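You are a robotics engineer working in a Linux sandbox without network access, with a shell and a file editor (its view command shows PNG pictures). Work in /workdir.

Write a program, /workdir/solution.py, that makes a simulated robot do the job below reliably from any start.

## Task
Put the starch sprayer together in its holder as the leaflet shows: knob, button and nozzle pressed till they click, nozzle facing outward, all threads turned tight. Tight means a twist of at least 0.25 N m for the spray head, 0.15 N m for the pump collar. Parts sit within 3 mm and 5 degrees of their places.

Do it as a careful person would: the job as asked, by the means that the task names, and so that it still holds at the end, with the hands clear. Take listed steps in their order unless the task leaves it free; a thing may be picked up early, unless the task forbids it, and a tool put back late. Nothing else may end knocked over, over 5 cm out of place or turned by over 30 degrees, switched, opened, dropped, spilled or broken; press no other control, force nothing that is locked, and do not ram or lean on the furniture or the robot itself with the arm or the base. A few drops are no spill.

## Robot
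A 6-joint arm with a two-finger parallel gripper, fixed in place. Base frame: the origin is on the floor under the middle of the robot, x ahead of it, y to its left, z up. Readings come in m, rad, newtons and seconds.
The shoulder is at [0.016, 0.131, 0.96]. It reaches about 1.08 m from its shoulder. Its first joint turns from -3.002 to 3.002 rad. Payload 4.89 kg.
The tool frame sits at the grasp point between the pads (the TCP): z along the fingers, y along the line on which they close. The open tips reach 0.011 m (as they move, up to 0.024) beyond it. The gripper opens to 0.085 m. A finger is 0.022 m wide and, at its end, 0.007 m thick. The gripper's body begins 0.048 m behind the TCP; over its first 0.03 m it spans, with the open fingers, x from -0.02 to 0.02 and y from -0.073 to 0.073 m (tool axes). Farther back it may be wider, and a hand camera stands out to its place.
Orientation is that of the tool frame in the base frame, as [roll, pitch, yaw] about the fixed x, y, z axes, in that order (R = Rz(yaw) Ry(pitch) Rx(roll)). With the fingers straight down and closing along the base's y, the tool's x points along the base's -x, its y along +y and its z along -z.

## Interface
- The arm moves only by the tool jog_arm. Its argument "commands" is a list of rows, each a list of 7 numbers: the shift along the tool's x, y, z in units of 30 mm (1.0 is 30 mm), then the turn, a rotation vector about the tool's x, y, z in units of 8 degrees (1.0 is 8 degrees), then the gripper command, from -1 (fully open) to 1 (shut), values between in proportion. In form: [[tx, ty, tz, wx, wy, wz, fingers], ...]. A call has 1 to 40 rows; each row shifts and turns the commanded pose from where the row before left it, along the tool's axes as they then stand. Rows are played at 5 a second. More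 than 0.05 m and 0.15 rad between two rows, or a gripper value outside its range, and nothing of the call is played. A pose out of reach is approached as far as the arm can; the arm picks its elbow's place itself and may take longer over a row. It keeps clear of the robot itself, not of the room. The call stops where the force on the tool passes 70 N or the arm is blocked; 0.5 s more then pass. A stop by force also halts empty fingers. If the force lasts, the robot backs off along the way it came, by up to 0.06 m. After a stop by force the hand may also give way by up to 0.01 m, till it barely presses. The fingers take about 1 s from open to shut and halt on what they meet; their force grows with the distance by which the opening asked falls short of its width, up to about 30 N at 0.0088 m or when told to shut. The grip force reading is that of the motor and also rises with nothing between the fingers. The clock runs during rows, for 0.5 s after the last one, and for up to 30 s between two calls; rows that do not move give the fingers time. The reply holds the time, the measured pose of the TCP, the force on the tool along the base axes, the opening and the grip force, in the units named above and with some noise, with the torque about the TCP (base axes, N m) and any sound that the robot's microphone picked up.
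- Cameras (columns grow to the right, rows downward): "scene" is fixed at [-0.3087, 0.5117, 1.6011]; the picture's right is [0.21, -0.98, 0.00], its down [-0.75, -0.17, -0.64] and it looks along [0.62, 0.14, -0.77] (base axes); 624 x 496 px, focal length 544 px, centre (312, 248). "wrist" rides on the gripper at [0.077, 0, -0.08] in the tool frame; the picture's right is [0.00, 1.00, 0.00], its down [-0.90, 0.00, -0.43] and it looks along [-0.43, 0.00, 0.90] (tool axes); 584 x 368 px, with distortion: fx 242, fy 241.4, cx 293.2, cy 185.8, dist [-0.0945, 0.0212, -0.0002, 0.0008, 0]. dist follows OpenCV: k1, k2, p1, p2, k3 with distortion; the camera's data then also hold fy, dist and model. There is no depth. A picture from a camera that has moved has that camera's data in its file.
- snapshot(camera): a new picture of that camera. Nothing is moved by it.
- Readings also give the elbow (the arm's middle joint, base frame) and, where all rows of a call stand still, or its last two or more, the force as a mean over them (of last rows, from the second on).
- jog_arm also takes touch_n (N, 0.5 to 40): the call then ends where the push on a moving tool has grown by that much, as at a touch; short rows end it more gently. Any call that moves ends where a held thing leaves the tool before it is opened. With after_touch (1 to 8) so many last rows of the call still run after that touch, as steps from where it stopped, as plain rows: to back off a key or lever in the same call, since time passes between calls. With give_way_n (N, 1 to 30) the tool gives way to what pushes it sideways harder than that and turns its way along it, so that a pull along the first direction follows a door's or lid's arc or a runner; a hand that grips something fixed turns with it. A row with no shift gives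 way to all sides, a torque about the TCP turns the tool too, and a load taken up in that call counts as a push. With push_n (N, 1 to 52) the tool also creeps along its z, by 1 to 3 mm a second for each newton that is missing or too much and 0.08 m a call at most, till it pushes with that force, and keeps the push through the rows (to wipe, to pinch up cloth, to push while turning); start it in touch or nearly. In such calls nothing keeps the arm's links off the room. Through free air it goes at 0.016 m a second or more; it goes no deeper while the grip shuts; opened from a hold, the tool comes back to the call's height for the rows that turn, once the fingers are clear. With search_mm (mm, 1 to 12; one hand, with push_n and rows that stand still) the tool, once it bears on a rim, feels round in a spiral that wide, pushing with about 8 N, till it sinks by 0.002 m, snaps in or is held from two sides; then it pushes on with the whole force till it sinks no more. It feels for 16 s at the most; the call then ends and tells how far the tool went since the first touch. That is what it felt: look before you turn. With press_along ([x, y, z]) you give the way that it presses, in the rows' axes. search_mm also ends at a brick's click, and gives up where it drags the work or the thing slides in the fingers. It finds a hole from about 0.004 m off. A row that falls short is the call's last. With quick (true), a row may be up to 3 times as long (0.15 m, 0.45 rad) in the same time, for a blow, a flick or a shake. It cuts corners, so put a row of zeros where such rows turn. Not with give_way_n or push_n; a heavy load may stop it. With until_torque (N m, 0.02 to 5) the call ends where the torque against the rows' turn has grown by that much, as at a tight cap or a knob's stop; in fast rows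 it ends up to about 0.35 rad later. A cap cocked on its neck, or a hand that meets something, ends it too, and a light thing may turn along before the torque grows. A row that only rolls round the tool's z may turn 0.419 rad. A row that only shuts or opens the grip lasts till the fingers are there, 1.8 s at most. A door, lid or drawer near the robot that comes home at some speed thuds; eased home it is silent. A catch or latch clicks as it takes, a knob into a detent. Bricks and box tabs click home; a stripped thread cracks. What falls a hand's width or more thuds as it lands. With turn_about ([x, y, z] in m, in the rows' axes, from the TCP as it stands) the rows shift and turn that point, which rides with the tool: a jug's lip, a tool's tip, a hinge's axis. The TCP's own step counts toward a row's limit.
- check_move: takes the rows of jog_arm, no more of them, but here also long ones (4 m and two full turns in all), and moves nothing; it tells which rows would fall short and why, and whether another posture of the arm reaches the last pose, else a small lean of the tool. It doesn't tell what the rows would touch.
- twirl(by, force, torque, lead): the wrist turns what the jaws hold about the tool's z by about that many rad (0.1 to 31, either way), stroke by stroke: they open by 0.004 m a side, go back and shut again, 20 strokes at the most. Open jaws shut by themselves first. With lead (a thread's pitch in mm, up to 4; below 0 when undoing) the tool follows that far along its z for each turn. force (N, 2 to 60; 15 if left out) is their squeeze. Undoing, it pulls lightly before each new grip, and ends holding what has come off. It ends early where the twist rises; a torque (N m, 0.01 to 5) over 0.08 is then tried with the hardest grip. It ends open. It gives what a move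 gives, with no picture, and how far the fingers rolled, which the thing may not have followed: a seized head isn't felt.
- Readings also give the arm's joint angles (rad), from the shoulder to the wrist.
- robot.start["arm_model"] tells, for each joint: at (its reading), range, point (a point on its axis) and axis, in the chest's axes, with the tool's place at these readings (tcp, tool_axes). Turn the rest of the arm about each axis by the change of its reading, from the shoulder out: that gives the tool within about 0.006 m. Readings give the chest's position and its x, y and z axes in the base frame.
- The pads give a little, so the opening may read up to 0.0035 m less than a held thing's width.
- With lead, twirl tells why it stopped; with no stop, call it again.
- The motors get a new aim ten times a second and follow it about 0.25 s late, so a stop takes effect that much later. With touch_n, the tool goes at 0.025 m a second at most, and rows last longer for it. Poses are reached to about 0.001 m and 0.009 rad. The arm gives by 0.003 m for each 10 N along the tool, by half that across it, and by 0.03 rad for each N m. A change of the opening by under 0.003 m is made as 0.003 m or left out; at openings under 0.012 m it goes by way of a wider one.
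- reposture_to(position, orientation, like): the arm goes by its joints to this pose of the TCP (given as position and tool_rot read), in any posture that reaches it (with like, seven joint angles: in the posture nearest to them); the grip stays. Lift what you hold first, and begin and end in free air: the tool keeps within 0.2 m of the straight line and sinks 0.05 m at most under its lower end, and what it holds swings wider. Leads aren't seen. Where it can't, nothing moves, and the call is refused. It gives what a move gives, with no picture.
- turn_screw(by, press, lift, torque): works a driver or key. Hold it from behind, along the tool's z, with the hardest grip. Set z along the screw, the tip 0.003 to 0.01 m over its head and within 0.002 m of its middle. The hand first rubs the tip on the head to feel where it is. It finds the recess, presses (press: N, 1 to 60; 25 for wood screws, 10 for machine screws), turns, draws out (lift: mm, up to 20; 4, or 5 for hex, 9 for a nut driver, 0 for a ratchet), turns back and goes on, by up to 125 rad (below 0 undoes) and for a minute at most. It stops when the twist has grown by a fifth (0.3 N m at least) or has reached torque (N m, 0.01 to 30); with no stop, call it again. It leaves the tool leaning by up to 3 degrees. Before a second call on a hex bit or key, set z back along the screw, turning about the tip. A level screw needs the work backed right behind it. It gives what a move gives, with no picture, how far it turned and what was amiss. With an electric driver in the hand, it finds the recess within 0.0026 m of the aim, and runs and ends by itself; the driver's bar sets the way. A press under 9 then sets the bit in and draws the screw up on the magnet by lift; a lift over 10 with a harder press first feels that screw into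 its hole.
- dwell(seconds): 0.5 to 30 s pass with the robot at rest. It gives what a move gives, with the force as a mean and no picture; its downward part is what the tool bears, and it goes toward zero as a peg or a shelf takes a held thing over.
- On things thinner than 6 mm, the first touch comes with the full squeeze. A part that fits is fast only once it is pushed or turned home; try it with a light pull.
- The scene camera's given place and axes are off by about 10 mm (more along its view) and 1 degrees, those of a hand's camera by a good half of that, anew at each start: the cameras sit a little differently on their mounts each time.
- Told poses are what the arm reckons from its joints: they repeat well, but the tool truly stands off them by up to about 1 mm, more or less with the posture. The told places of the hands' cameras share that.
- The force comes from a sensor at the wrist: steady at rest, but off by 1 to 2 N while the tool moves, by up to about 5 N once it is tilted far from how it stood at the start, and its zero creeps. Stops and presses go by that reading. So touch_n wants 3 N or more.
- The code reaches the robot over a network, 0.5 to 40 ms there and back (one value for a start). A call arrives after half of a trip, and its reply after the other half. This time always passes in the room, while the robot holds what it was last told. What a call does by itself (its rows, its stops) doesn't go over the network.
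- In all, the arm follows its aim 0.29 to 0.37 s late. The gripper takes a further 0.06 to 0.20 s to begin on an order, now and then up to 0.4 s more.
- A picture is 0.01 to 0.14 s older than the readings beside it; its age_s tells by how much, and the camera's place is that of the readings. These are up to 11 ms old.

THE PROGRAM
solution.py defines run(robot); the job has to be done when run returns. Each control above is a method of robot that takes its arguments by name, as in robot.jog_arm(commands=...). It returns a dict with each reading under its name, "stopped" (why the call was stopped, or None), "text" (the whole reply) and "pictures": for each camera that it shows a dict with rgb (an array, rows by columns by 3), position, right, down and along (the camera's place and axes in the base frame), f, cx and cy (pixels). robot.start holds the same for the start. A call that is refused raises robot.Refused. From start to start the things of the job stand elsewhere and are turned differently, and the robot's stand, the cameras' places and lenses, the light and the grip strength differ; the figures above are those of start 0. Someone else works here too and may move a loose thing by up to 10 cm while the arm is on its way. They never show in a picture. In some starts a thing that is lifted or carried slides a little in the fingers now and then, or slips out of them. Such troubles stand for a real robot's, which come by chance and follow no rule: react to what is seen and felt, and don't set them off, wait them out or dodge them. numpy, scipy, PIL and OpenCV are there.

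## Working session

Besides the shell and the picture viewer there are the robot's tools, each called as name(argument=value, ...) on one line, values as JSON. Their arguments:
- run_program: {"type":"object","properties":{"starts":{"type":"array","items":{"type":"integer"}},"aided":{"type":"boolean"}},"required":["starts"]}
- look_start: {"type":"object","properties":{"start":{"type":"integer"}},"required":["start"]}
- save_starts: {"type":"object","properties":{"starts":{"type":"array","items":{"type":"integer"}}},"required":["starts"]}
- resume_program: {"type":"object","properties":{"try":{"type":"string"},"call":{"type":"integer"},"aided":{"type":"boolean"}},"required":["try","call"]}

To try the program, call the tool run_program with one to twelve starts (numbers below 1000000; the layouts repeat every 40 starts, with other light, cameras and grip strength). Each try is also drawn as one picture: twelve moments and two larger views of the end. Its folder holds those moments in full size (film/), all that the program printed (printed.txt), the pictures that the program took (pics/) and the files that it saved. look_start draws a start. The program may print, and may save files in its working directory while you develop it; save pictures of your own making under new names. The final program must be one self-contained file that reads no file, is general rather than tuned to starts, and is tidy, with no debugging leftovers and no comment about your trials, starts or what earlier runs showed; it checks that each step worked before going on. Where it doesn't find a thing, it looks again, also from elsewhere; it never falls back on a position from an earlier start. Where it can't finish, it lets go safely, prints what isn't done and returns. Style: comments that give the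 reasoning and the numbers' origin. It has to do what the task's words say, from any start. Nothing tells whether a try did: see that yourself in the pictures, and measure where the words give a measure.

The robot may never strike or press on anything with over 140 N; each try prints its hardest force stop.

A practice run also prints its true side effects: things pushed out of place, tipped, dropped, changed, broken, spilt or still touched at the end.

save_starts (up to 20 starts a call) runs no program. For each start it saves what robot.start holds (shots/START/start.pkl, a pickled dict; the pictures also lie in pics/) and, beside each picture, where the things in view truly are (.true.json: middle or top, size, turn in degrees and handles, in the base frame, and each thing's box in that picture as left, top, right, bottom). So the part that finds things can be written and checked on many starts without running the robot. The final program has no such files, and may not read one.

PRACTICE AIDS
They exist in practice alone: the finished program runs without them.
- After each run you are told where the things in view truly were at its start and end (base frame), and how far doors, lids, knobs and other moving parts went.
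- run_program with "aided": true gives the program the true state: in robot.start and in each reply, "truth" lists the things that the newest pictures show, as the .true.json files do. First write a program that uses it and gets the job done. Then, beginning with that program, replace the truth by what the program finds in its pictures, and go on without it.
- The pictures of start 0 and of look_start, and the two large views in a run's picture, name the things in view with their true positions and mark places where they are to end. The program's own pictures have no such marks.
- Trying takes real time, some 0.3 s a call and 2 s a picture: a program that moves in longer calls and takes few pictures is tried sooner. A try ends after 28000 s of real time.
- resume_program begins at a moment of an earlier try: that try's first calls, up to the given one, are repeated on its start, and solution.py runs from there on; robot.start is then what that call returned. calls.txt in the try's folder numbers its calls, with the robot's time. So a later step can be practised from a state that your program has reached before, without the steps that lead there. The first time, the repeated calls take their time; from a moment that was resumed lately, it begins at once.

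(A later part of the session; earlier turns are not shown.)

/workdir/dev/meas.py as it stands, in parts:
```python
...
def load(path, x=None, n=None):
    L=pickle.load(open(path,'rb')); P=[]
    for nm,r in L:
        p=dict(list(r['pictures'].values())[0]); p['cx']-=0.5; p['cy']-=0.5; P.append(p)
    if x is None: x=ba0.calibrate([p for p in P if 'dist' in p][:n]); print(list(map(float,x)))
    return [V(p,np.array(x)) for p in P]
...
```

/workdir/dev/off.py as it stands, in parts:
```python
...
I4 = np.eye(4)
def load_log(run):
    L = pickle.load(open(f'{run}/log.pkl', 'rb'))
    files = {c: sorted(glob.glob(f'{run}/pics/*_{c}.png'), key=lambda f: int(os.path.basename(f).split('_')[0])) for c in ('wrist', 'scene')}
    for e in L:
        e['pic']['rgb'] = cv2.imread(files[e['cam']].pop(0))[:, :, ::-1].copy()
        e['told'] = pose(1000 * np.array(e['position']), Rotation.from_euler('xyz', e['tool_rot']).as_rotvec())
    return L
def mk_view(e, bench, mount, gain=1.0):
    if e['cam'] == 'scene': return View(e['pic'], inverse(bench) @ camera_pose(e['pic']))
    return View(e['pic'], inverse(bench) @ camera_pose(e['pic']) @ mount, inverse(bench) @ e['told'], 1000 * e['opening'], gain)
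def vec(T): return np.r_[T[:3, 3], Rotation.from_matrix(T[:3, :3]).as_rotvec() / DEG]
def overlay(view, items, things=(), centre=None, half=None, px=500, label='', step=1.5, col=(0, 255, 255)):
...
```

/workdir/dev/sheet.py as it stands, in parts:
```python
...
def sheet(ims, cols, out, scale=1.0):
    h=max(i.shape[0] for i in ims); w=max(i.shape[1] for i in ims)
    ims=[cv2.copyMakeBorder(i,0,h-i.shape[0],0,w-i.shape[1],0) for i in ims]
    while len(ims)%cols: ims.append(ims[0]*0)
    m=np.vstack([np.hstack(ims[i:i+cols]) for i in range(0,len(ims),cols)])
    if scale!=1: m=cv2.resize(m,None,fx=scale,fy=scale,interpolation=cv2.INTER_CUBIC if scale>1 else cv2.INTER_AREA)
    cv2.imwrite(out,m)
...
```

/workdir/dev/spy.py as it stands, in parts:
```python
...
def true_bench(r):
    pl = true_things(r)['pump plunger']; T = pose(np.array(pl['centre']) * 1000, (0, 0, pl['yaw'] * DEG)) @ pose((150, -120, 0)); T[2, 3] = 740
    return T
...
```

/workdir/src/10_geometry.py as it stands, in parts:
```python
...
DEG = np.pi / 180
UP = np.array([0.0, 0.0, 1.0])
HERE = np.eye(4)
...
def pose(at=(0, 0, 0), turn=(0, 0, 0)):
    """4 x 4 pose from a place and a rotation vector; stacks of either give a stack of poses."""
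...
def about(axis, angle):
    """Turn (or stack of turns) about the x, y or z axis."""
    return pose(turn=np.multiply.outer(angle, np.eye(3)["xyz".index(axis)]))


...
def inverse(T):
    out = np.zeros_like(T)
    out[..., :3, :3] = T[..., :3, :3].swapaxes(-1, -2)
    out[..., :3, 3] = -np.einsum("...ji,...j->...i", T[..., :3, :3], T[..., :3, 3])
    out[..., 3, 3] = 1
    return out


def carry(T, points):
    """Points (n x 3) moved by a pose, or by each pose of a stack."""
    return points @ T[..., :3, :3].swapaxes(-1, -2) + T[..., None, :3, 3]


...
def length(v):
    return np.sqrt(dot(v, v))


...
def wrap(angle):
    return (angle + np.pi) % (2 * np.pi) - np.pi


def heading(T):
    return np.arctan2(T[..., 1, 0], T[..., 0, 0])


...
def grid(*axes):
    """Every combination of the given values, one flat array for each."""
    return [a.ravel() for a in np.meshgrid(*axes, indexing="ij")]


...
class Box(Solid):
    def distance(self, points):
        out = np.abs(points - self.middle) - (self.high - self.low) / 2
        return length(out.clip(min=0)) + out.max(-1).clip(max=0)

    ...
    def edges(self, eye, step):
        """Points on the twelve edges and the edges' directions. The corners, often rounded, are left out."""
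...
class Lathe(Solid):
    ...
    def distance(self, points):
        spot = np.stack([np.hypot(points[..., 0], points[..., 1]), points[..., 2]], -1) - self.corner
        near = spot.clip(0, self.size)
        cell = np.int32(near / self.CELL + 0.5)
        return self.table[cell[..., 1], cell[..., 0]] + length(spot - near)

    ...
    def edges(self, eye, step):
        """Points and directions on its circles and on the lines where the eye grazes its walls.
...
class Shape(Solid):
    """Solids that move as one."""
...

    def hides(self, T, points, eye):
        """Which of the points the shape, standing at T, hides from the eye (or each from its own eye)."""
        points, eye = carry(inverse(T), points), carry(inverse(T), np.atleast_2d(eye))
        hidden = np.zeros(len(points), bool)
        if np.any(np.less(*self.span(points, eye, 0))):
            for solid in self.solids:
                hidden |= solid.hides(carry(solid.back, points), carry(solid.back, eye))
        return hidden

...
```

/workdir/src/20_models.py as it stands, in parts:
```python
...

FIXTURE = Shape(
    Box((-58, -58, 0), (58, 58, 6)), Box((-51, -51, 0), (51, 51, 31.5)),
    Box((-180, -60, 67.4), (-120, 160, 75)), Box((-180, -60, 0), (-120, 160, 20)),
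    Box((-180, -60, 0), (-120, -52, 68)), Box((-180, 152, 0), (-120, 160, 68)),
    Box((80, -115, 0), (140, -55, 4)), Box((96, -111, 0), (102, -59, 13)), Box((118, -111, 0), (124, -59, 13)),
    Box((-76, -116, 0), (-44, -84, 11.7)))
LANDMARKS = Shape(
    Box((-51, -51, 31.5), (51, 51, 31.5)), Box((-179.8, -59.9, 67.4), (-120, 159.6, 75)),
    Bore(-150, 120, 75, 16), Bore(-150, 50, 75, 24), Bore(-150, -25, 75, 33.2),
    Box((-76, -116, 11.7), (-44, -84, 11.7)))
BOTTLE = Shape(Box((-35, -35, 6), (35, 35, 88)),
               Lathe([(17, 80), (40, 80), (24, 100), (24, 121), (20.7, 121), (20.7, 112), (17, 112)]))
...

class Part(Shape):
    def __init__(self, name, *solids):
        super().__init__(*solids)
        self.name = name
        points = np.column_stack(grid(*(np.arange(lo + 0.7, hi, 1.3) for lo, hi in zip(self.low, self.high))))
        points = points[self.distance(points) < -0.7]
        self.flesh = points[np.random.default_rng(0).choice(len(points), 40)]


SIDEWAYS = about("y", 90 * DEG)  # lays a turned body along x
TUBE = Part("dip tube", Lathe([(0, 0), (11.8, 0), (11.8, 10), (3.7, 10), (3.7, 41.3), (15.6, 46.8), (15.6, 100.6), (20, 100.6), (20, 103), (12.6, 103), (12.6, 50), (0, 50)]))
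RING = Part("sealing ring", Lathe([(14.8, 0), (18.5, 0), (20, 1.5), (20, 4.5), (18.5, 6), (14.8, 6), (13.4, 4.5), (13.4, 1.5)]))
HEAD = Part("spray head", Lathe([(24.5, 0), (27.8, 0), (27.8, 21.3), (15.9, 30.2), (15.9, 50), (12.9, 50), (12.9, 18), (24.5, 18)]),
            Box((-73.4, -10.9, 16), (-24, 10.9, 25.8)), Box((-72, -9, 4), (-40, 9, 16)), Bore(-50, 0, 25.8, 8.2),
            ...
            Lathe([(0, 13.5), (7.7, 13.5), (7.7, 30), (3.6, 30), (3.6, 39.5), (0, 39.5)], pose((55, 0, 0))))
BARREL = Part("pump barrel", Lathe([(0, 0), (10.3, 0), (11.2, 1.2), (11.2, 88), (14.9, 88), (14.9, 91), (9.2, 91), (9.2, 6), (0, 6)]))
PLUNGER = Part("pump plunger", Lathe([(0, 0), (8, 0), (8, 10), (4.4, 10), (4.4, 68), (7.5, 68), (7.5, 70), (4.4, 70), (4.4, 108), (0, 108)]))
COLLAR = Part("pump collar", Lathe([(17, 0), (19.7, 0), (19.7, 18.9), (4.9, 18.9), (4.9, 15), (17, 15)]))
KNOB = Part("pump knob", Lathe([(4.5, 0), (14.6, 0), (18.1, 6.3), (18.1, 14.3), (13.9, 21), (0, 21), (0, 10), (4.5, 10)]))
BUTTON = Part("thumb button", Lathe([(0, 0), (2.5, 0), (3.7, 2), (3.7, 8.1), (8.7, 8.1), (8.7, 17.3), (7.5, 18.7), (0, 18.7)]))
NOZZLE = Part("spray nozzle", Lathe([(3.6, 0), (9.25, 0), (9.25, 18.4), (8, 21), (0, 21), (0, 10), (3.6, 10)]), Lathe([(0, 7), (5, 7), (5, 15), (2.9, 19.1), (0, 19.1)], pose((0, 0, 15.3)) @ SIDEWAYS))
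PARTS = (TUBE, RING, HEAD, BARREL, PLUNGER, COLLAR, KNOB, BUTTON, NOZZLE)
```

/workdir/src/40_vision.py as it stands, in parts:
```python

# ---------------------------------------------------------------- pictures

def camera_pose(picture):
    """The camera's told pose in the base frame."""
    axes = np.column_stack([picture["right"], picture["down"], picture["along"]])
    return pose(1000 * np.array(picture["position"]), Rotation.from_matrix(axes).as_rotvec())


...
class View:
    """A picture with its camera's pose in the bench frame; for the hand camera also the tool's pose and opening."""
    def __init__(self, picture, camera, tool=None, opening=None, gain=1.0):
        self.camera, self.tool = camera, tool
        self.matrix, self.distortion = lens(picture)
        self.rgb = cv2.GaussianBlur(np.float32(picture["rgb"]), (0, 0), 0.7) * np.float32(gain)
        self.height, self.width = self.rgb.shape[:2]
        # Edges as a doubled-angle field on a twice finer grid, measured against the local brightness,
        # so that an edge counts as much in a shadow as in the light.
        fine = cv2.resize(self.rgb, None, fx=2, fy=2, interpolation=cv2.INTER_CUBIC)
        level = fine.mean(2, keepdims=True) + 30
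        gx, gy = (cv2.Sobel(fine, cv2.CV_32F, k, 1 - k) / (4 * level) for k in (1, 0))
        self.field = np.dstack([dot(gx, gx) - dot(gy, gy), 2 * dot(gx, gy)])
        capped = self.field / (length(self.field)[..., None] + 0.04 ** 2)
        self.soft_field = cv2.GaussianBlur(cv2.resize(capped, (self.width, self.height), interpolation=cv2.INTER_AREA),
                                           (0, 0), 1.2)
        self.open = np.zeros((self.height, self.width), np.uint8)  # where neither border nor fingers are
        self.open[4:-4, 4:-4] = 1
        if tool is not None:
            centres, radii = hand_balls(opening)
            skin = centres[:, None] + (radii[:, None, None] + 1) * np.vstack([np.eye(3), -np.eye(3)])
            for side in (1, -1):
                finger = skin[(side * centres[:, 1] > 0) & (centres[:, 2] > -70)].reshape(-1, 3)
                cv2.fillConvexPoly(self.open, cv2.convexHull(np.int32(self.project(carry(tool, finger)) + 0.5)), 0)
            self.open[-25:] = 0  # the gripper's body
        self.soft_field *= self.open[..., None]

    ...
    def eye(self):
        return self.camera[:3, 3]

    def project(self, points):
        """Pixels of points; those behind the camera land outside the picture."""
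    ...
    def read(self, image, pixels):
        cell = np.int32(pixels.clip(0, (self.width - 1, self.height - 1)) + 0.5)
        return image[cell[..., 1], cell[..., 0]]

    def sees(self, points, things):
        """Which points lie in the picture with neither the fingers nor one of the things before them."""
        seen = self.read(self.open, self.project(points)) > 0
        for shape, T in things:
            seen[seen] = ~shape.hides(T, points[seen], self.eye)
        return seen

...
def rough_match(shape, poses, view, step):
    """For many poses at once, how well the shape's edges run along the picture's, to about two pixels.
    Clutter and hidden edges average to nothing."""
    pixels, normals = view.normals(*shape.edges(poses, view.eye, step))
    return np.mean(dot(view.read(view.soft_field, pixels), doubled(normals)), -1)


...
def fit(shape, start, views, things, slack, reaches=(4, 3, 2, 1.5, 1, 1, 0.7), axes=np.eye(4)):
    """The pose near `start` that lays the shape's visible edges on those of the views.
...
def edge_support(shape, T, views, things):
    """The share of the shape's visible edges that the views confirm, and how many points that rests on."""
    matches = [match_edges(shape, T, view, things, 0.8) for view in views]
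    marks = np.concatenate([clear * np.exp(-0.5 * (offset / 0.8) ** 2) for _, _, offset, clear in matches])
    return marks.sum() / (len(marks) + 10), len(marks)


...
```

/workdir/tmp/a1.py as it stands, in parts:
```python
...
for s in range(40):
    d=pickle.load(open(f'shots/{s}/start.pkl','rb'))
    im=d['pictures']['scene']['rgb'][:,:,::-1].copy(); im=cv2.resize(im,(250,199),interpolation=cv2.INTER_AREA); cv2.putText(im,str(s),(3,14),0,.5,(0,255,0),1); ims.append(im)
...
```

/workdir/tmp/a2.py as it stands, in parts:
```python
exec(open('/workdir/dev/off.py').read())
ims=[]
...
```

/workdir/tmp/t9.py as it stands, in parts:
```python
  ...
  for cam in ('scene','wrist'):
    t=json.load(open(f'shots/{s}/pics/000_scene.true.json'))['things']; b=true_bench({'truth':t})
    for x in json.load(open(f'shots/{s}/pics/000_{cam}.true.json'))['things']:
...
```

View /workdir/tmp/a.png

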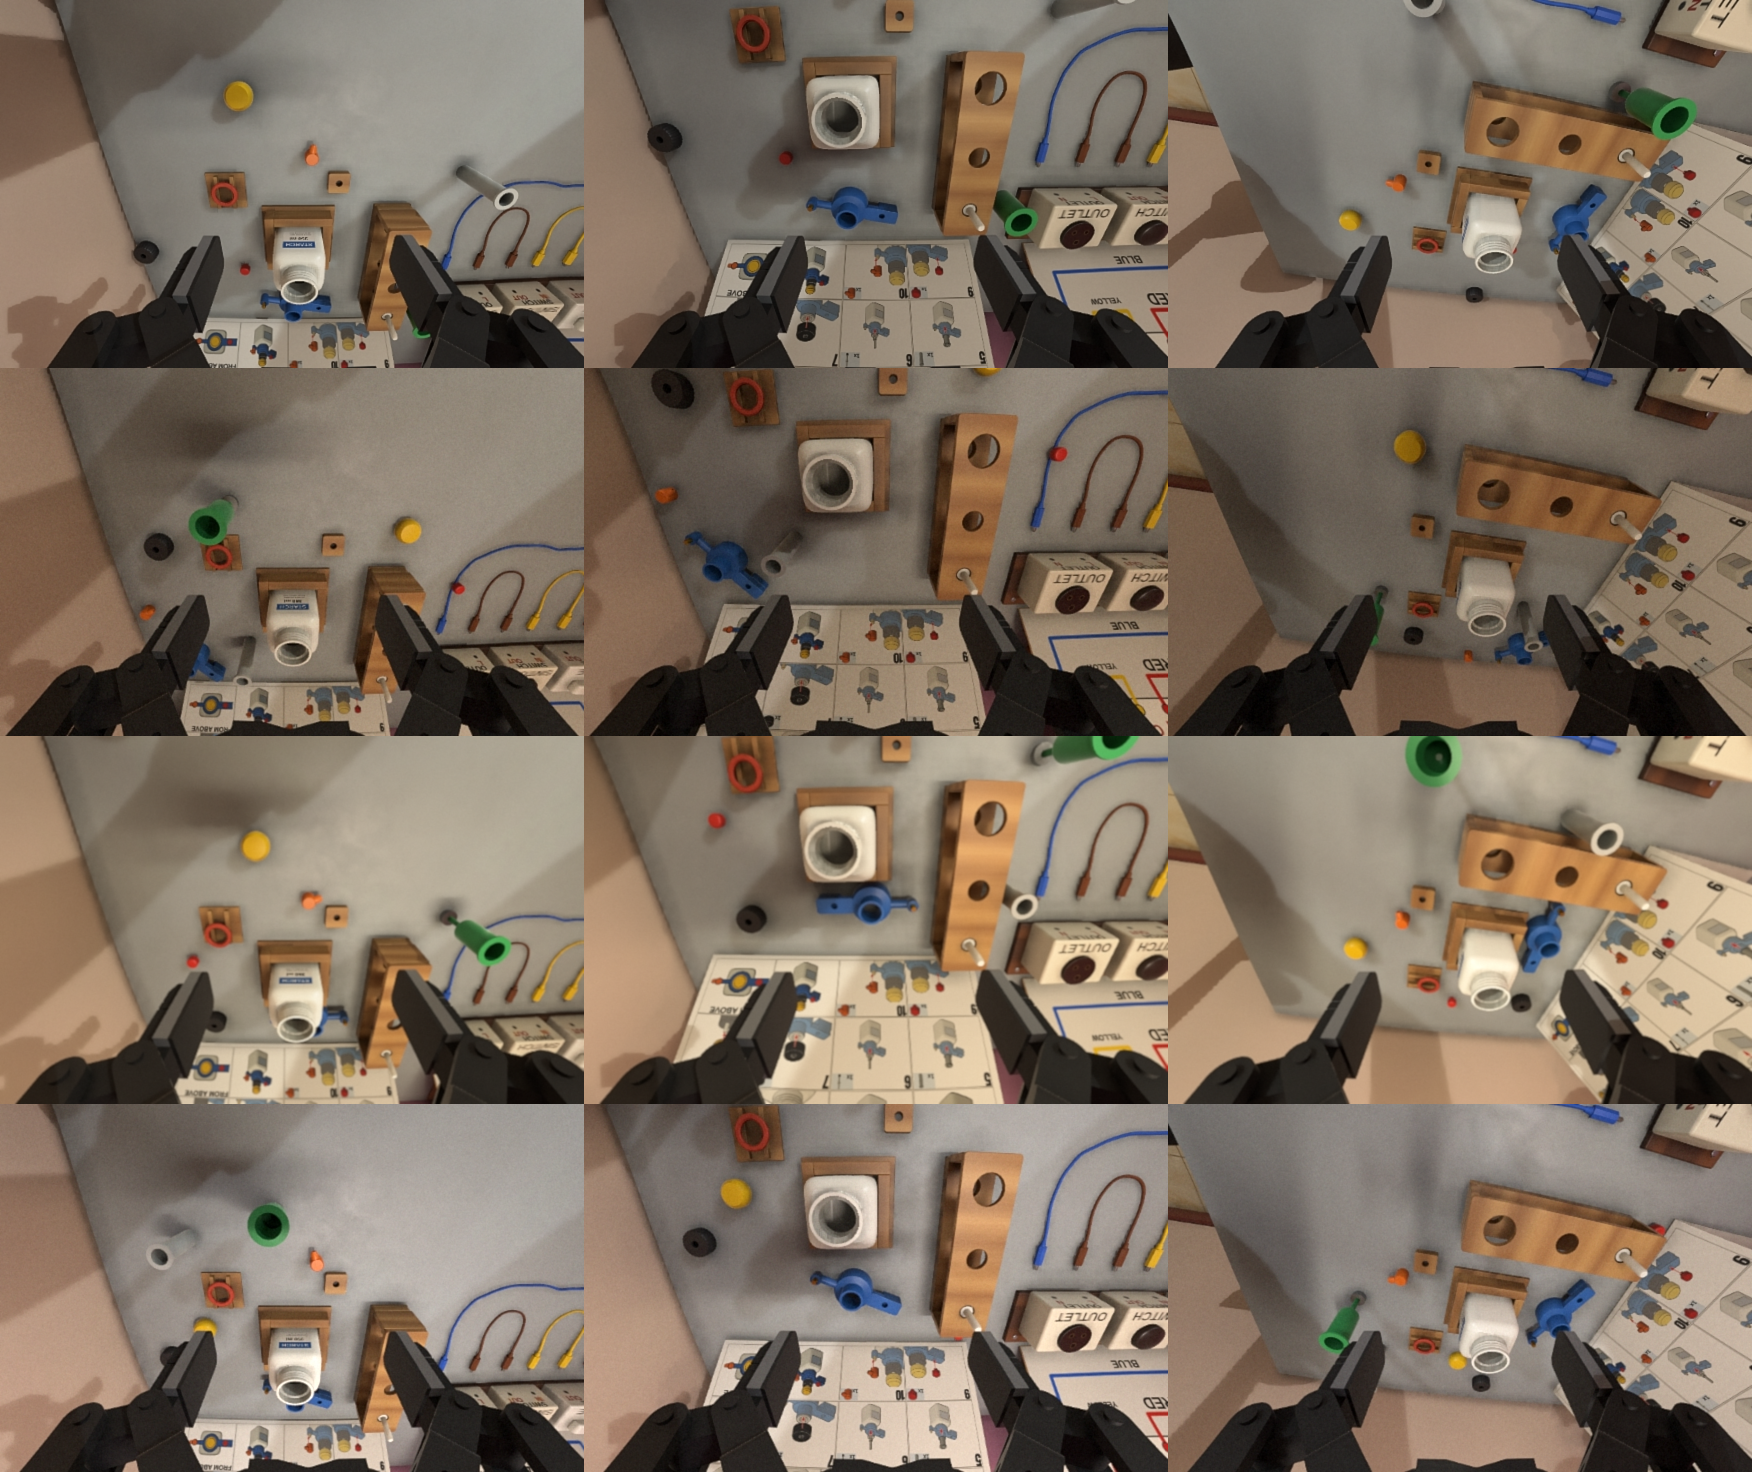

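```bash
cd /workdir; cat > src/50_finding.py <<'E'


# ---------------------------------------------------------------- finding things

def ramp(value, zero, one):
    return np.clip((value - zero) / (one - zero), 0, 1)


def filling(shape, count):
    """Points spread through a shape's material."""
    points = np.random.default_rng(0).uniform(shape.low, shape.high, (400 * count, 3))
    return points[shape.distance(points) < -0.7][:count]


def climb(score, poses, spread, rounds, settle=lambda poses: poses):
    """Random search: keeps the best poses and tries others around them, ever nearer.
    `spread` is in mm along and degrees about the frame's axes."""
    random = np.random.default_rng(1)
    for k in range(rounds):
        best = np.tile(poses[np.argsort(-score(poses))[:12]], (25, 1, 1))
        jolt = random.normal(size=(len(best), 6)) * spread * 0.6 ** k
        jolt[:12] = 0
        poses = pose(best[:, :3, 3] + jolt[:, :3], jolt[:, 3:] * DEG) @ pose(-best[:, :3, 3]) @ best
        poses = settle(poses)
    scores = score(poses)
    return poses[np.argmax(scores)], scores.max()


def find_bench(view):
    """The bench frame in the base frame, to about 20 mm, from a view of the scene; and how well its edges match.

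    Whatever the light's cast, the wooden stands are redder than the table round them and than the bottle."""
    warmth = cv2.GaussianBlur((view.rgb[..., 0] - view.rgb[..., 2]) / (view.rgb.sum(2) + 30), (0, 0), 2)
    around = np.column_stack(grid(np.arange(-220, 190, 45.0), np.arange(-200, 170, 45.0), [0]))
    around = np.vstack([around[FIXTURE.distance(around) > 20], np.tile([0, 0, 75], (12, 1))])
    wood = filling(FIXTURE, 40)

    def colour(poses):
        inside, outside = (view.read(warmth, view.project(carry(poses, points))).mean(-1) for points in (wood, around))
        return inside - outside

    def score(poses):
        return 2 * colour(poses) + rough_match(LANDMARKS, poses, view, 12)

    x, y, turn = grid(np.arange(-1100, 1100, 25.0), np.arange(-1100, 1100, 25.0), np.arange(0, 360, 12) * DEG)
    places = np.column_stack([x, y, 0 * x + TABLE])
    shown = view.sees(places, [])
    poses = pose(places[shown], np.outer(turn[shown], UP))
    return climb(score, poses[np.argsort(-colour(poses))[:60]], (12, 12, 0, 0, 0, 6), 6)


def evidence(part, view):
    """How much each pixel looks like the part (0 to 1). The views are balanced so that the table reads 128."""
    if part not in view.evidence:
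        hue, saturation, value = cv2.split(cv2.cvtColor(view.rgb / 128, cv2.COLOR_RGB2HSV))
        if part.hue:
            middle, width = part.hue
            like = np.exp(-0.5 * (wrap((hue - middle) * DEG) / (width * DEG)) ** 2) * ramp(saturation, 0.2, 0.45)
        elif part is COLLAR:
            like = ramp(value, 0.6, 0.4) * ramp(saturation, 0.45, 0.25)
        else:  # grey like the table: only light and shade set it off
            around = cv2.medianBlur(np.uint8(np.clip(100 * value, 1, 255)), 41) / 100
            like = ramp(np.abs(value / around - 1), 0.03, 0.25) * ramp(saturation, 0.45, 0.25)
        view.evidence[part] = cv2.GaussianBlur(np.float32(like), (0, 0), 1)
    return view.evidence[part]


def colour_support(part, T, views, things):
    """The share of the part's visible body that has its colour."""
    body = carry(T, part.flesh)
    marks = [view.read(evidence(part, view), view.project(body[view.sees(body, things)])) for view in views]
    return np.concatenate(marks).sum() / (sum(map(len, marks)) + 5)


def likely_spots(part, views, things, heights, count):
    """Points over the bench, well apart, at which the views agree on the part's colour."""
    spots = np.column_stack(grid(np.arange(-450, 297, 5.0), np.arange(-405, 270, 5.0), heights))
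    pixels = [view.project(spots) for view in views]
    marks = np.array([view.read(evidence(part, view) * view.open, p) for view, p in zip(views, pixels)])
    worth = marks.sum(0) > 0.8
    spots, marks, seen = spots[worth], marks[:, worth], []
    for view in views:
        behind = view.eye + (spots - view.eye) * view.eye[2] / (view.eye[2] - spots[:, 2:] + 1e-9)
        seen.append(view.sees(spots if part.hue else behind, things))  # grey shows only against the bare table
    score = np.sum(marks * seen, 0) / (np.sum(seen, 0) + 1)
    found = []
    while len(found) < count and score.max(initial=0) > 0.2:
        found.append(spots[np.argmax(score)])
        score[length((spots - found[-1])[:, :2]) < 25] = 0
    return found


def pose_at(part, spot, views, things, upright):
    """The pose that best explains the views, given that some bit of the part is at the spot."""
    views = sorted((v for v in views if v.sees(spot[None], things)[0]), key=lambda v: length(v.eye - spot))[:4]
    step = length(part.high - part.low) / 12

    def score(poses):
        poses = poses @ pose(-part.middle)
        return sum(0.5 * view.read(evidence(part, view), view.project(carry(poses, part.flesh))).mean(-1)
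                   + rough_match(part, poses, view, step) for view in views) + np.zeros(len(poses))

    def settle(poses):
        lowest = carry(poses, part.skin - part.middle)[..., 2].min(-1)
        poses[:, 2, 3] -= lowest * (lowest < 6)
        return poses

    random = np.random.default_rng(2)
    count = 300 if upright else 2500
    turns = about("z", random.uniform(-np.pi, np.pi, count))
    if not upright:
        turns = turns @ about("y", np.arccos(random.uniform(-1.2, 1.2, count).clip(-1, 1))) @ turns[::-1]
    poses = pose(spot) @ turns @ pose(part.middle - random.choice(part.flesh, count))
    if upright:
        poses[:, 2, 3] = part.middle[2] + part.stands
        T, _ = climb(score, poses, (5, 5, 0, 0, 0, 20), 4)
    else:
        T, _ = climb(score, settle(poses), (5, 5, 3, 15, 15, 15), 6, settle)
    return T @ pose(-part.middle)
E
python - <<'E'
import re
s=open('/workdir/src/20_models.py').read()
a=s.index('class Part(Shape)'); b=s.index('SIDEWAYS =')
s=s[:a]+'''class Part(Shape):
    def __init__(self, name, hue, *solids, stands=0):
        super().__init__(*solids)
        self.name, self.hue, self.stands = name, hue, stands
        self.flesh = self.filling(40)
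        self.skin = self.edges(HERE, np.array([0, 1e4, 0]), 5)[0]


'''+s[b:]
for n,h in [('dip tube','(135, 20)'),('sealing ring','(9, 6)'),('spray head','(219, 15)'),('pump barrel','None'),('pump plunger','None'),('pump collar','None'),('pump knob','(46, 6)'),('thumb button','(3, 7)'),('spray nozzle','(22, 4)')]:
    s=s.replace(f'Part("{n}", ',f'Part("{n}", {h}, ')
s=s.replace("(13.4, 1.5)]))","(13.4, 1.5)]), stands=13)").replace("(4.4, 108), (0, 108)]))","(4.4, 108), (0, 108)]), stands=6)")
s=s.replace("FIXTURE = Shape(","TABLE = 740.0\nFIXTURE = Shape(")
open('/workdir/src/20_models.py','w').write(s)
s=open('/workdir/src/10_geometry.py').read()
s=s.replace('''    def hides(self, T, points, eye):
        """Which of the points the shape''','''    def filling(self, count):
        """Points spread through its material."""
        points = np.random.default_rng(0).uniform(self.low, self.high, (400 * count, 3))
        return points[self.distance(points) < -0.7][:count]

    def hides(self, T, points, eye):
        """Which of the points the shape''')
open('/workdir/src/10_geometry.py','w').write(s)
s=open('/workdir/src/50_finding.py').read()
a=s.index('def filling'); b=s.index('def climb'); s=s[:a]+s[b:]
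s=s.replace('filling(FIXTURE, 40)','FIXTURE.filling(40)')
open('/workdir/src/50_finding.py','w').write(s)
s=open('/workdir/src/40_vision.py').read()
s=s.replace("self.camera, self.tool = camera, tool\n","self.camera, self.tool, self.evidence = camera, tool, {}\n")
open('/workdir/src/40_vision.py','w').write(s)
E
cat > tmp/a3.py <<'E'
exec(open('/workdir/dev/off.py').read())
for s in range(40):
    d=pickle.load(open(f'shots/{s}/start.pkl','rb')); p=d['pictures']['scene']
    tb=true_bench({'truth':json.load(open(f'shots/{s}/pics/000_scene.true.json'))['things']})
    t=time.time(); v=View(p,camera_pose(p)); T,sc=find_bench(v)
    T2=fit(LANDMARKS,T,[v],[(BOTTLE,T)],(10,10,10,1,1,3),(3,2,1.5,1))
    print(s, vec(inverse(tb)@T)[[0,1,5]], '%.2f'%sc, vec(inverse(tb)@T2), np.round(edge_support(LANDMARKS,T2,[v],[(BOTTLE,T2)]),2), '%.1fs'%(time.time()-t))
E
python tmp/a3.py
```

```text
0 [-9.4   5.19 -1.07] 0.89 [-11.69   5.73   0.97   0.55   0.79  -0.46] [  0.83 362.  ] 1.0s
1 [-8.08  1.47  0.12] 0.82 [-6.3   3.88 -2.22 -0.   -0.3   0.1 ] [  0.92 362.  ] 0.4s
2 [-18.6   -2.86  -0.45] 0.86 [-17.98   2.54  -7.82  -0.19   0.74   0.14] [  0.86 362.  ] 0.5s
3 [ 10.09 -15.75  -0.46] 0.81 [ 16.17  -8.13 -11.78  -0.53  -0.25  -0.06] [  0.81 360.  ] 0.5s
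4 [ 2.28  6.15 -0.14] 0.81 [ 5.1  10.96 -7.3   0.41  0.05  0.27] [  0.86 360.  ] 0.6s
5 [-916.13 -203.64   40.03] 0.54 [-917.34 -201.85    1.18    0.01   -0.02   40.31] [ 0.31 66.  ] 0.8s
6 [ -4.22 -12.43   0.12] 0.81 [ -2.2  -10.77  -2.78  -0.69  -0.16   0.14] [  0.82 360.  ] 0.5s
7 [4.84 6.39 0.35] 0.83 [-4.12  1.87 12.25  0.03 -0.6   0.04] [  0.88 358.  ] 0.6s
8 [-2.33  2.96 -0.58] 0.84 [-4.08  2.44  0.56  0.5   0.36 -0.04] [  0.82 362.  ] 0.5s
9 [ -7.13 -21.31  -0.02] 0.99 [ -7.46 -22.74   5.76  -0.66   0.08   0.27] [  0.85 385.  ] 0.4s
10 [ 4.02 14.77 -0.3 ] 0.80 [-7.4   8.81 18.26  0.59 -0.02  0.02] [  0.89 364.  ] 0.5s
11 [-2.54  5.11 -0.56] 0.75 [ 2.13  9.52 -4.52  0.18  0.12 -0.06] [  0.9 342. ] 0.5s
12 [-9.22 12.78 -0.6 ] 0.89 [-10.59  13.28   0.5    0.47   0.69  -0.2 ] [  0.82 362.  ] 0.8s
13 [-91.4    9.58 -32.46] 0.50 [-89.85  14.22  -2.61   0.08   0.29 -32.95] [  0.33 360.  ] 0.5s
14 [-11.23  -8.35  -0.72] 0.89 [-9.47 -6.82 -6.59 -0.24  0.44 -0.46] [  0.89 364.  ] 0.6s
15 [-0.75  7.71 -0.04] 0.81 [-0.23  7.83 -1.57  0.3   0.03  0.3 ] [  0.89 364.  ] 0.6s
16 [-13.07 -15.66   1.1 ] 0.95 [-12.68 -14.69  -3.51  -0.78  -0.2    0.86] [  0.89 387.  ] 0.6s
17 [13.95  1.17  0.68] 0.82 [ 7.97 -6.12 13.37 -0.44 -0.97  0.37] [  0.85 362.  ] 0.6s
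18 [  2.05 -22.61   0.04] 0.88 [  3.16 -19.89  -3.31  -0.65  -0.36   0.25] [  0.85 360.  ] 0.4s
19 [-20.03  -1.36   0.66] 0.91 [-19.26   5.25 -17.54  -0.38   0.53   0.8 ] [  0.87 383.  ] 0.4s
20 [-6.96 -4.46 -0.82] 0.90 [-4.76 -6.31  6.31  0.04  0.26 -0.77] [  0.77 388.  ] 0.5s
21 [18.85 10.72  1.07] 0.81 [13.76  6.76 10.55  0.18 -0.47  1.09] [  0.9 362. ] 0.5s
22 [ 0.67 -7.82  0.44] 0.80 [ 0.07 -8.25  0.16 -0.45 -0.05  0.55] [  0.8 364. ] 0.6s
23 [18.31 -8.05  0.21] 0.77 [ 15.91 -10.1    3.67  -0.39  -0.4    0.05] [  0.84 354.  ] 0.4s
24 [34.29  3.58 -0.5 ] 0.73 [26.05 -3.83 22.29  0.24 -1.24 -0.82] [  0.84 360.  ] 0.5s
25 [  8.39 -17.44  -0.86] 0.65 [  4.02 -17.19   5.13  -0.12  -0.29  -0.46] [  0.76 366.  ] 0.9s
26 [-24.17  21.09  -1.08] 0.78 [-30.05  19.32   2.99   0.59   1.17   0.29] [  0.88 350.  ] 0.5s
27 [ 5.53  4.4  -0.5 ] 0.88 [ 1.36  2.   11.34  0.51 -0.4  -0.19] [  0.8 362. ] 0.5s
28 [ 5.07 26.04  1.21] 0.87 [ 3.65 25.44  1.19  0.21 -0.09  1.36] [  0.87 364.  ] 0.9s
29 [ 0.45 26.88  0.78] 0.77 [-5.6  21.22  8.26  0.93 -0.02  0.96] [  0.89 362.  ] 0.4s
30 [ 9.08 28.83  0.76] 0.85 [ 3.7  27.26  9.51  0.97 -0.42  0.84] [  0.86 366.  ] 0.6s
31 [0.72 2.18 0.32] 0.81 [-0.01  1.35  1.71 -0.36 -0.37  0.37] [  0.85 362.  ] 0.4s
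32 [-4.73  3.11  0.67] 0.87 [-4.25  5.23 -3.14  0.44  0.28  0.98] [  0.81 360.  ] 0.7s
33 [21.77 18.18 -0.85] 0.78 [18.59 17.53  4.88  0.35 -0.36 -0.38] [  0.92 362.  ] 0.4s
34 [-4.8  -7.73 -0.91] 0.80 [  4.44  -2.74 -14.2   -0.03   0.45   0.2 ] [  0.83 370.  ] 0.6s
35 [  0.25 -22.1   -0.99] 0.76 [ -7.39 -26.31  10.7   -0.79  -0.35  -1.32] [  0.89 358.  ] 0.5s
36 [-5.62  9.16  0.32] 0.87 [-11.43   6.49   9.2    0.53   0.04   0.41] [  0.87 364.  ] 0.8s
37 [13.79 29.33  0.23] 0.66 [ 7.21 25.06 10.81  0.67 -0.66  0.53] [  0.84 354.  ] 0.4s
38 [-15.75  -9.63  -0.94] 0.75 [-10.82  -5.7   -7.84  -0.21   0.64  -0.22] [  0.87 346.  ] 0.4s
39 [51.17 45.86 -1.49] 0.67 [48.93 41.15  7.15  0.3  -1.19 -1.6 ] [  0.6 362. ] 0.5s
```

```bash
cd /workdir; python - <<'E'
s=open('/workdir/src/50_finding.py').read()
a=s.index('    x, y, turn = grid(np.arange(-1100'); b=s.index('def evidence')
s=s[:a]+'''    x, y, turn = grid(np.arange(-1100, 1100, 20.0), np.arange(-1100, 1100, 20.0), np.arange(0, 360, 10) * DEG)
    places = np.column_stack([x, y, 0 * x + TABLE])
    shown = view.sees(places, [])
    poses = pose(places[shown], np.outer(turn[shown], UP))
    found = []
    for k in peaks(colour(poses), carry(poses, np.array([[-150.0, 0, 0], [0, 0, 0]])).reshape(-1, 6), 70, 12):
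        T = climb(score, poses[k:k + 1], (12, 12, 0, 0, 0, 6), 7)
        T = fit(LANDMARKS, T, [view], [(BOTTLE, T)], (10, 10, 10, 1, 1, 3), (3, 2, 1.5, 1))
        found.append((edge_support(LANDMARKS, T, [view], [(BOTTLE, T)])[0], pose((*T[:2, 3], TABLE), heading(T) * UP)))
    return max(found, key=lambda candidate: candidate[0])


'''+s[b:]
a=s.index('def climb'); b=s.index('def find_bench')
s=s[:a]+'''def peaks(scores, places, apart, count):
    """Indices of the highest scores above zero whose places lie well apart."""
    scores, found = scores.copy(), []
    while len(found) < count and scores.max(initial=0) > 0:
        found.append(np.argmax(scores))
        scores[length(places - places[found[-1]]) < apart] = 0
    return found


def climb(score, poses, spread, rounds, settle=lambda poses: poses):
    """Random search: keeps the best poses and tries others around them, ever nearer.
    `spread` is in mm along and degrees about the frame's axes."""
    random = np.random.default_rng(1)
    for k in range(rounds):
        best = np.resize(poses[np.argsort(-score(poses))[:12]], (300, 4, 4))
        jolt = random.normal(size=(300, 6)) * spread * 0.65 ** k
        jolt[:12] = 0
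        poses = settle(pose(best[:, :3, 3] + jolt[:, :3], jolt[:, 3:] * DEG) @ pose(-best[:, :3, 3]) @ best)
    return poses[np.argmax(score(poses))]


'''+s[b:]
a=s.index('    found = []\n    while len(found) < count and score.max(initial=0) > 0.2'); b=s.index('def pose_at')
s=s[:a]+'''    return spots[peaks(score - 0.15, spots[:, :2], 25, count)]


'''+s[b:]
s=s.replace('T, _ = climb','T = climb')
open('/workdir/src/50_finding.py','w').write(s)
E
cat > tmp/a3.py <<'E'
exec(open('/workdir/dev/off.py').read())
o=''
for s in range(40):
    d=pickle.load(open(f'shots/{s}/start.pkl','rb')); p=d['pictures']['scene']
    tb=true_bench({'truth':json.load(open(f'shots/{s}/pics/000_scene.true.json'))['things']})
    t=time.time(); v=View(p,camera_pose(p)); sc,T=find_bench(v)
    o+=f"{s} {vec(inverse(tb)@T)[[0,1,5]].round()} {sc:.2f} {time.time()-t:.1f}s | "+('\n' if s%4==3 else '')
print(o)
for run in sorted(glob.glob('runs/01[67]_start*')):
    if not os.path.exists(run+'/log.pkl'): continue
    L=load_log(run); tb=true_bench(L[0]); o=run
    for e in [e for e in L if e['tag']=='survey'][:2]:
        v=mk_view(e,I4,I4); sc,T=find_bench(v); o+=f" {vec(inverse(tb)@T)[[0,1,5]].round()} {sc:.2f}"
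    print(o)
E
python tmp/a3.py
```

```text
0 [-12.   6.  -0.] 0.83 2.7s | 1 [-6.  4.  0.] 0.92 1.9s | 2 [-18.   3.   0.] 0.86 2.3s | 3 [16. -8. -0.] 0.81 2.3s | 
4 [ 5. 11.  0.] 0.86 1.8s | 5 [-891. -209.   15.] 0.67 2.8s | 6 [ -2. -11.   0.] 0.82 2.0s | 7 [-4.  2.  0.] 0.88 2.2s | 
8 [-4.  2. -0.] 0.82 2.1s | 9 [ -7. -23.   0.] 0.85 1.9s | 10 [-7.  9.  0.] 0.89 2.5s | 11 [ 2. 10. -0.] 0.90 2.3s | 
12 [-11.  13.  -0.] 0.82 2.1s | 13 [-96.   3.  -0.] 0.42 2.1s | 14 [-9. -7. -0.] 0.89 2.5s | 15 [-0.  8.  0.] 0.89 2.6s | 
16 [-13. -15.   1.] 0.89 1.7s | 17 [ 8. -6.  0.] 0.85 2.0s | 18 [  3. -20.   0.] 0.85 1.7s | 19 [-19.   5.   1.] 0.87 2.0s | 
20 [-5. -6. -1.] 0.78 2.1s | 21 [14.  7.  1.] 0.90 2.2s | 22 [ 0. -8.  1.] 0.80 2.3s | 23 [ 16. -10.   0.] 0.84 1.9s | 
24 [26. -4. -1.] 0.84 2.0s | 25 [  4. -17.  -0.] 0.76 2.2s | 26 [-30.  19.   0.] 0.88 2.2s | 27 [ 1.  2. -0.] 0.80 1.9s | 
28 [ 4. 25.  1.] 0.87 2.3s | 29 [-6. 21.  1.] 0.89 1.7s | 30 [ 4. 27.  1.] 0.86 2.3s | 31 [-0.  1.  0.] 0.85 1.6s | 
32 [-4.  5.  1.] 0.81 1.8s | 33 [19. 18. -0.] 0.92 1.8s | 34 [ 4. -3.  0.] 0.83 2.4s | 35 [ -7. -26.  -1.] 0.89 2.1s | 
36 [-11.   6.   0.] 0.87 2.3s | 37 [ 7. 25.  1.] 0.84 1.9s | 38 [-11.  -6.  -0.] 0.87 2.0s | 39 [49. 41. -2.] 0.61 2.4s | 

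runs/016_start45 [-8.  2.  0.] 0.76 [-7.  2.  0.] 0.79
runs/016_start50 [ 0. -5. -0.] 0.67 [ 1. -4.  0.] 0.76
runs/016_start53 [-3. -3.  0.] 0.65 [-1. -2.  0.] 0.68
runs/016_start54 [-3.  1. -0.] 0.73 [-3.  1. -0.] 0.76
runs/016_start56 [ 7. -0. -1.] 0.62 [ 4.  2. -0.] 0.72
runs/016_start65 [6. 3. 1.] 0.62 [ 4.  4. -0.] 0.75
runs/016_start68 [-1. -3. -1.] 0.66 [-4. -2. -0.] 0.76
runs/016_start78 [-1.  2. -1.] 0.67 [-3.  5. -0.] 0.77
runs/017_start40 [ 4.  5. -1.] 0.72 [ 2.  5. -0.] 0.78
runs/017_start47 [-1. -4.  0.] 0.59 [ 0. -4. -0.] 0.54
runs/017_start55 [-7. -3.  0.] 0.52 [-4.  3. -0.] 0.75
```

```bash
cd /workdir; cat > tmp/a4.py <<'E'
exec(open('/workdir/dev/off.py').read())
ims=[]
for s in (5,13,39):
    d=pickle.load(open(f'shots/{s}/start.pkl','rb')); p=d['pictures']['scene']
    tb=true_bench({'truth':json.load(open(f'shots/{s}/pics/000_scene.true.json'))['things']})
    v=View(p,camera_pose(p)); sc,T=find_bench(v)
    ims.append(overlay(v,[(LANDMARKS,T),(BOTTLE,T)],px=624,step=5,label=str(s)))
    T2=fit(LANDMARKS,tb,[v],[(BOTTLE,tb)],(20,20,20,1,1,3),(8,6,4,3,2,1.5,1)); print(vec(inverse(tb)@T2),edge_support(LANDMARKS,T2,[v],[(BOTTLE,T2)]))
    ims.append(overlay(v,[(LANDMARKS,tb),(BOTTLE,tb)],px=624,step=5,label='true'))
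sheet(ims[::2]+ims[1::2],3,'tmp/a.png')
E
python tmp/a4.py
```

```text
[ 21.17  -2.05 -12.1   -0.48  -0.31  -0.94] (np.float64(0.858811136257595), 406)
[  1.67   4.07 -11.16  -0.13   1.39   0.17] (np.float64(0.579150439181208), 354)
[ 1.49 -9.74 14.02  0.45 -0.54  0.45] (np.float64(0.30902652887864224), 362)
```

View /workdir/tmp/a.png

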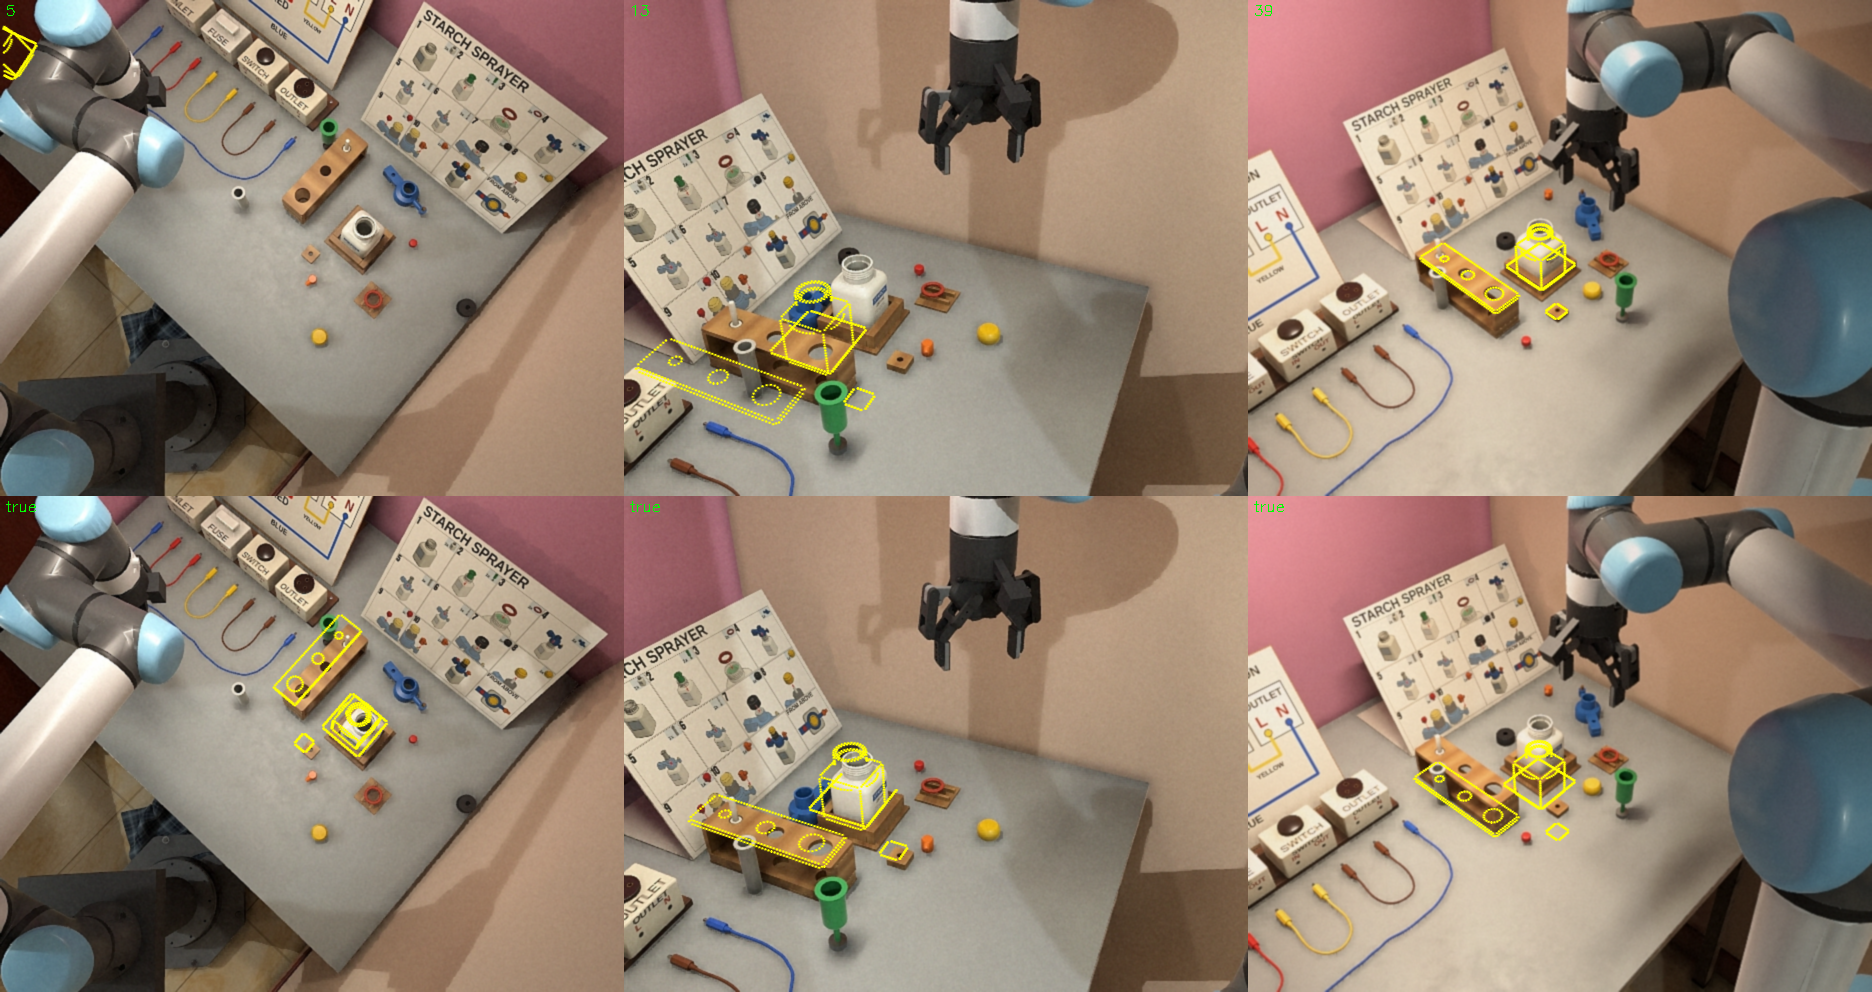

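```bash
cd /workdir; python - <<'E'
s=open('/workdir/src/50_finding.py').read()
s=s.replace('''    warmth = cv2.GaussianBlur((view.rgb[..., 0] - view.rgb[..., 2]) / (view.rgb.sum(2) + 30), (0, 0), 2)
''','''    red, green, blue = cv2.split(view.rgb)
    brown = cv2.GaussianBlur(ramp(np.minimum(red - green, green - blue) / (red + 20), 0, 0.3), (0, 0), 2)
''').replace('view.read(warmth,','view.read(brown,').replace('return 2 * colour(poses) + rough','return colour(poses) + rough')
s=s.replace('''        found.append((edge_support(LANDMARKS, T, [view], [(BOTTLE, T)])[0], pose((*T[:2, 3], TABLE), heading(T) * UP)))
''','''        share, count = edge_support(LANDMARKS, T, [view], [(BOTTLE, T)])
        found.append((share * min(1, count / 300), pose((*T[:2, 3], TABLE), heading(T) * UP)))
''').replace('are redder than','are browner than')
open('/workdir/src/50_finding.py','w').write(s)
E
python tmp/a3.py
```

```text
0 [-12.   6.  -0.] 0.83 2.9s | 1 [-6.  4.  0.] 0.92 2.1s | 2 [-18.   3.   0.] 0.86 2.7s | 3 [16. -8. -0.] 0.81 2.5s | 
4 [ 5. 11.  0.] 0.86 2.1s | 5 [22. -3. -1.] 0.86 2.9s | 6 [ -2. -11.   0.] 0.82 2.2s | 7 [-4.  2.  0.] 0.88 2.4s | 
8 [-4.  2. -0.] 0.82 2.6s | 9 [ -7. -23.   0.] 0.85 2.4s | 10 [-7.  9.  0.] 0.89 2.8s | 11 [ 2. 10. -0.] 0.90 2.0s | 
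12 [-11.  13.  -0.] 0.82 2.0s | 13 [ 6. -8.  0.] 0.80 2.4s | 14 [-9. -7. -0.] 0.89 2.8s | 15 [-0.  8.  0.] 0.89 3.4s | 
16 [-13. -15.   1.] 0.89 2.4s | 17 [ 8. -6.  0.] 0.85 2.8s | 18 [  3. -20.   0.] 0.85 2.0s | 19 [-19.   5.   1.] 0.87 2.4s | 
20 [-5. -6. -1.] 0.78 2.1s | 21 [14.  7.  1.] 0.90 2.6s | 22 [ 0. -8.  1.] 0.80 2.8s | 23 [ 16. -10.   0.] 0.84 2.5s | 
24 [26. -4. -1.] 0.84 2.5s | 25 [  4. -17.  -0.] 0.76 2.7s | 26 [-30.  19.   0.] 0.88 3.0s | 27 [ 1.  2. -0.] 0.80 2.4s | 
28 [ 4. 25.  1.] 0.87 2.7s | 29 [-6. 21.  1.] 0.89 2.0s | 30 [ 4. 27.  1.] 0.86 3.0s | 31 [-0.  1.  0.] 0.85 2.2s | 
32 [-4.  5.  1.] 0.81 2.5s | 33 [19. 18. -0.] 0.92 2.1s | 34 [ 4. -3.  0.] 0.84 2.9s | 35 [ -7. -26.  -1.] 0.89 2.3s | 
36 [-11.   6.   0.] 0.87 2.6s | 37 [ 7. 25.  1.] 0.84 2.2s | 38 [-11.  -6.  -0.] 0.87 1.9s | 39 [49. 41. -2.] 0.60 2.4s | 

runs/016_start45 [-8.  2.  0.] 0.58 [-7.  2.  0.] 0.79
runs/016_start50 [ 0. -5. -0.] 0.61 [ 1. -4.  0.] 0.76
runs/016_start53 [-3. -3.  0.] 0.50 [-1. -2.  0.] 0.69
runs/016_start54 [-3.  1. -0.] 0.55 [-3.  1. -0.] 0.76
runs/016_start56 [ 6.  2. -1.] 0.57 [ 4.  2. -0.] 0.72
runs/016_start65 [ 5.  4. -0.] 0.57 [ 4.  4. -0.] 0.75
runs/016_start68 [-1. -4. -1.] 0.56 [-4. -2. -0.] 0.76
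runs/016_start78 [-1.  2. -1.] 0.60 [-3.  5. -0.] 0.77
runs/017_start40 [ 4.  5. -1.] 0.66 [ 2.  5. -0.] 0.78
runs/017_start47 [-1. -2. -0.] 0.55 [ 0. -4. -0.] 0.54
runs/017_start55 [-7. -3.  0.] 0.42 [-8.  4. -1.] 0.48
```

```bash
cd /workdir; python - <<'E'
import json,pickle
d=json.load(open('shots/3/pics/000_scene.true.json')); print({k:(v if k!='things' else len(v)) for k,v in d.items()})
L=pickle.load(open('runs/016_start45/log.pkl','rb')); print([t['name'] for t in L[0]['truth']]); print([t for t in L[0]['truth'] if 'lea' in t['name'] and 'lead' not in t['name']])
E
ls tmp | head -80; ls runs/017_start40; grep -l -i leaflet tmp/*.py
```

```text
{'time_s': 0.0, 'things': 10}
['dip tube', 'sealing ring', 'pump barrel', 'pump plunger', 'spray head', 'pump collar', 'pump knob', 'spray nozzle', 'brown lead', 'yellow lead', 'brown plug', 'brown plug', 'blue plug', 'yellow plug', 'yellow plug']
[]
a.png
a1.py
a2.py
a3.py
a4.py
all.txt
all_scene.png
b.png
cal16.pkl
fk.py
l3.py
list.py
list2.py
m0.png
m1.py
m16.png
m2.py
m24.png
m3.py
m32.png
m4.py
m8.png
mont.py
t1.py
t10.py
t2.py
t3.py
t4.py
t5.py
t6.py
t7.py
t8.py
t9.py
cal.pkl
calls.pkl
calls.txt
film
film.png
log.pkl
pics
printed.txt
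solution.py
tmp/m3.py
tmp/t10.py
tmp/t2.py
tmp/t9.py
```

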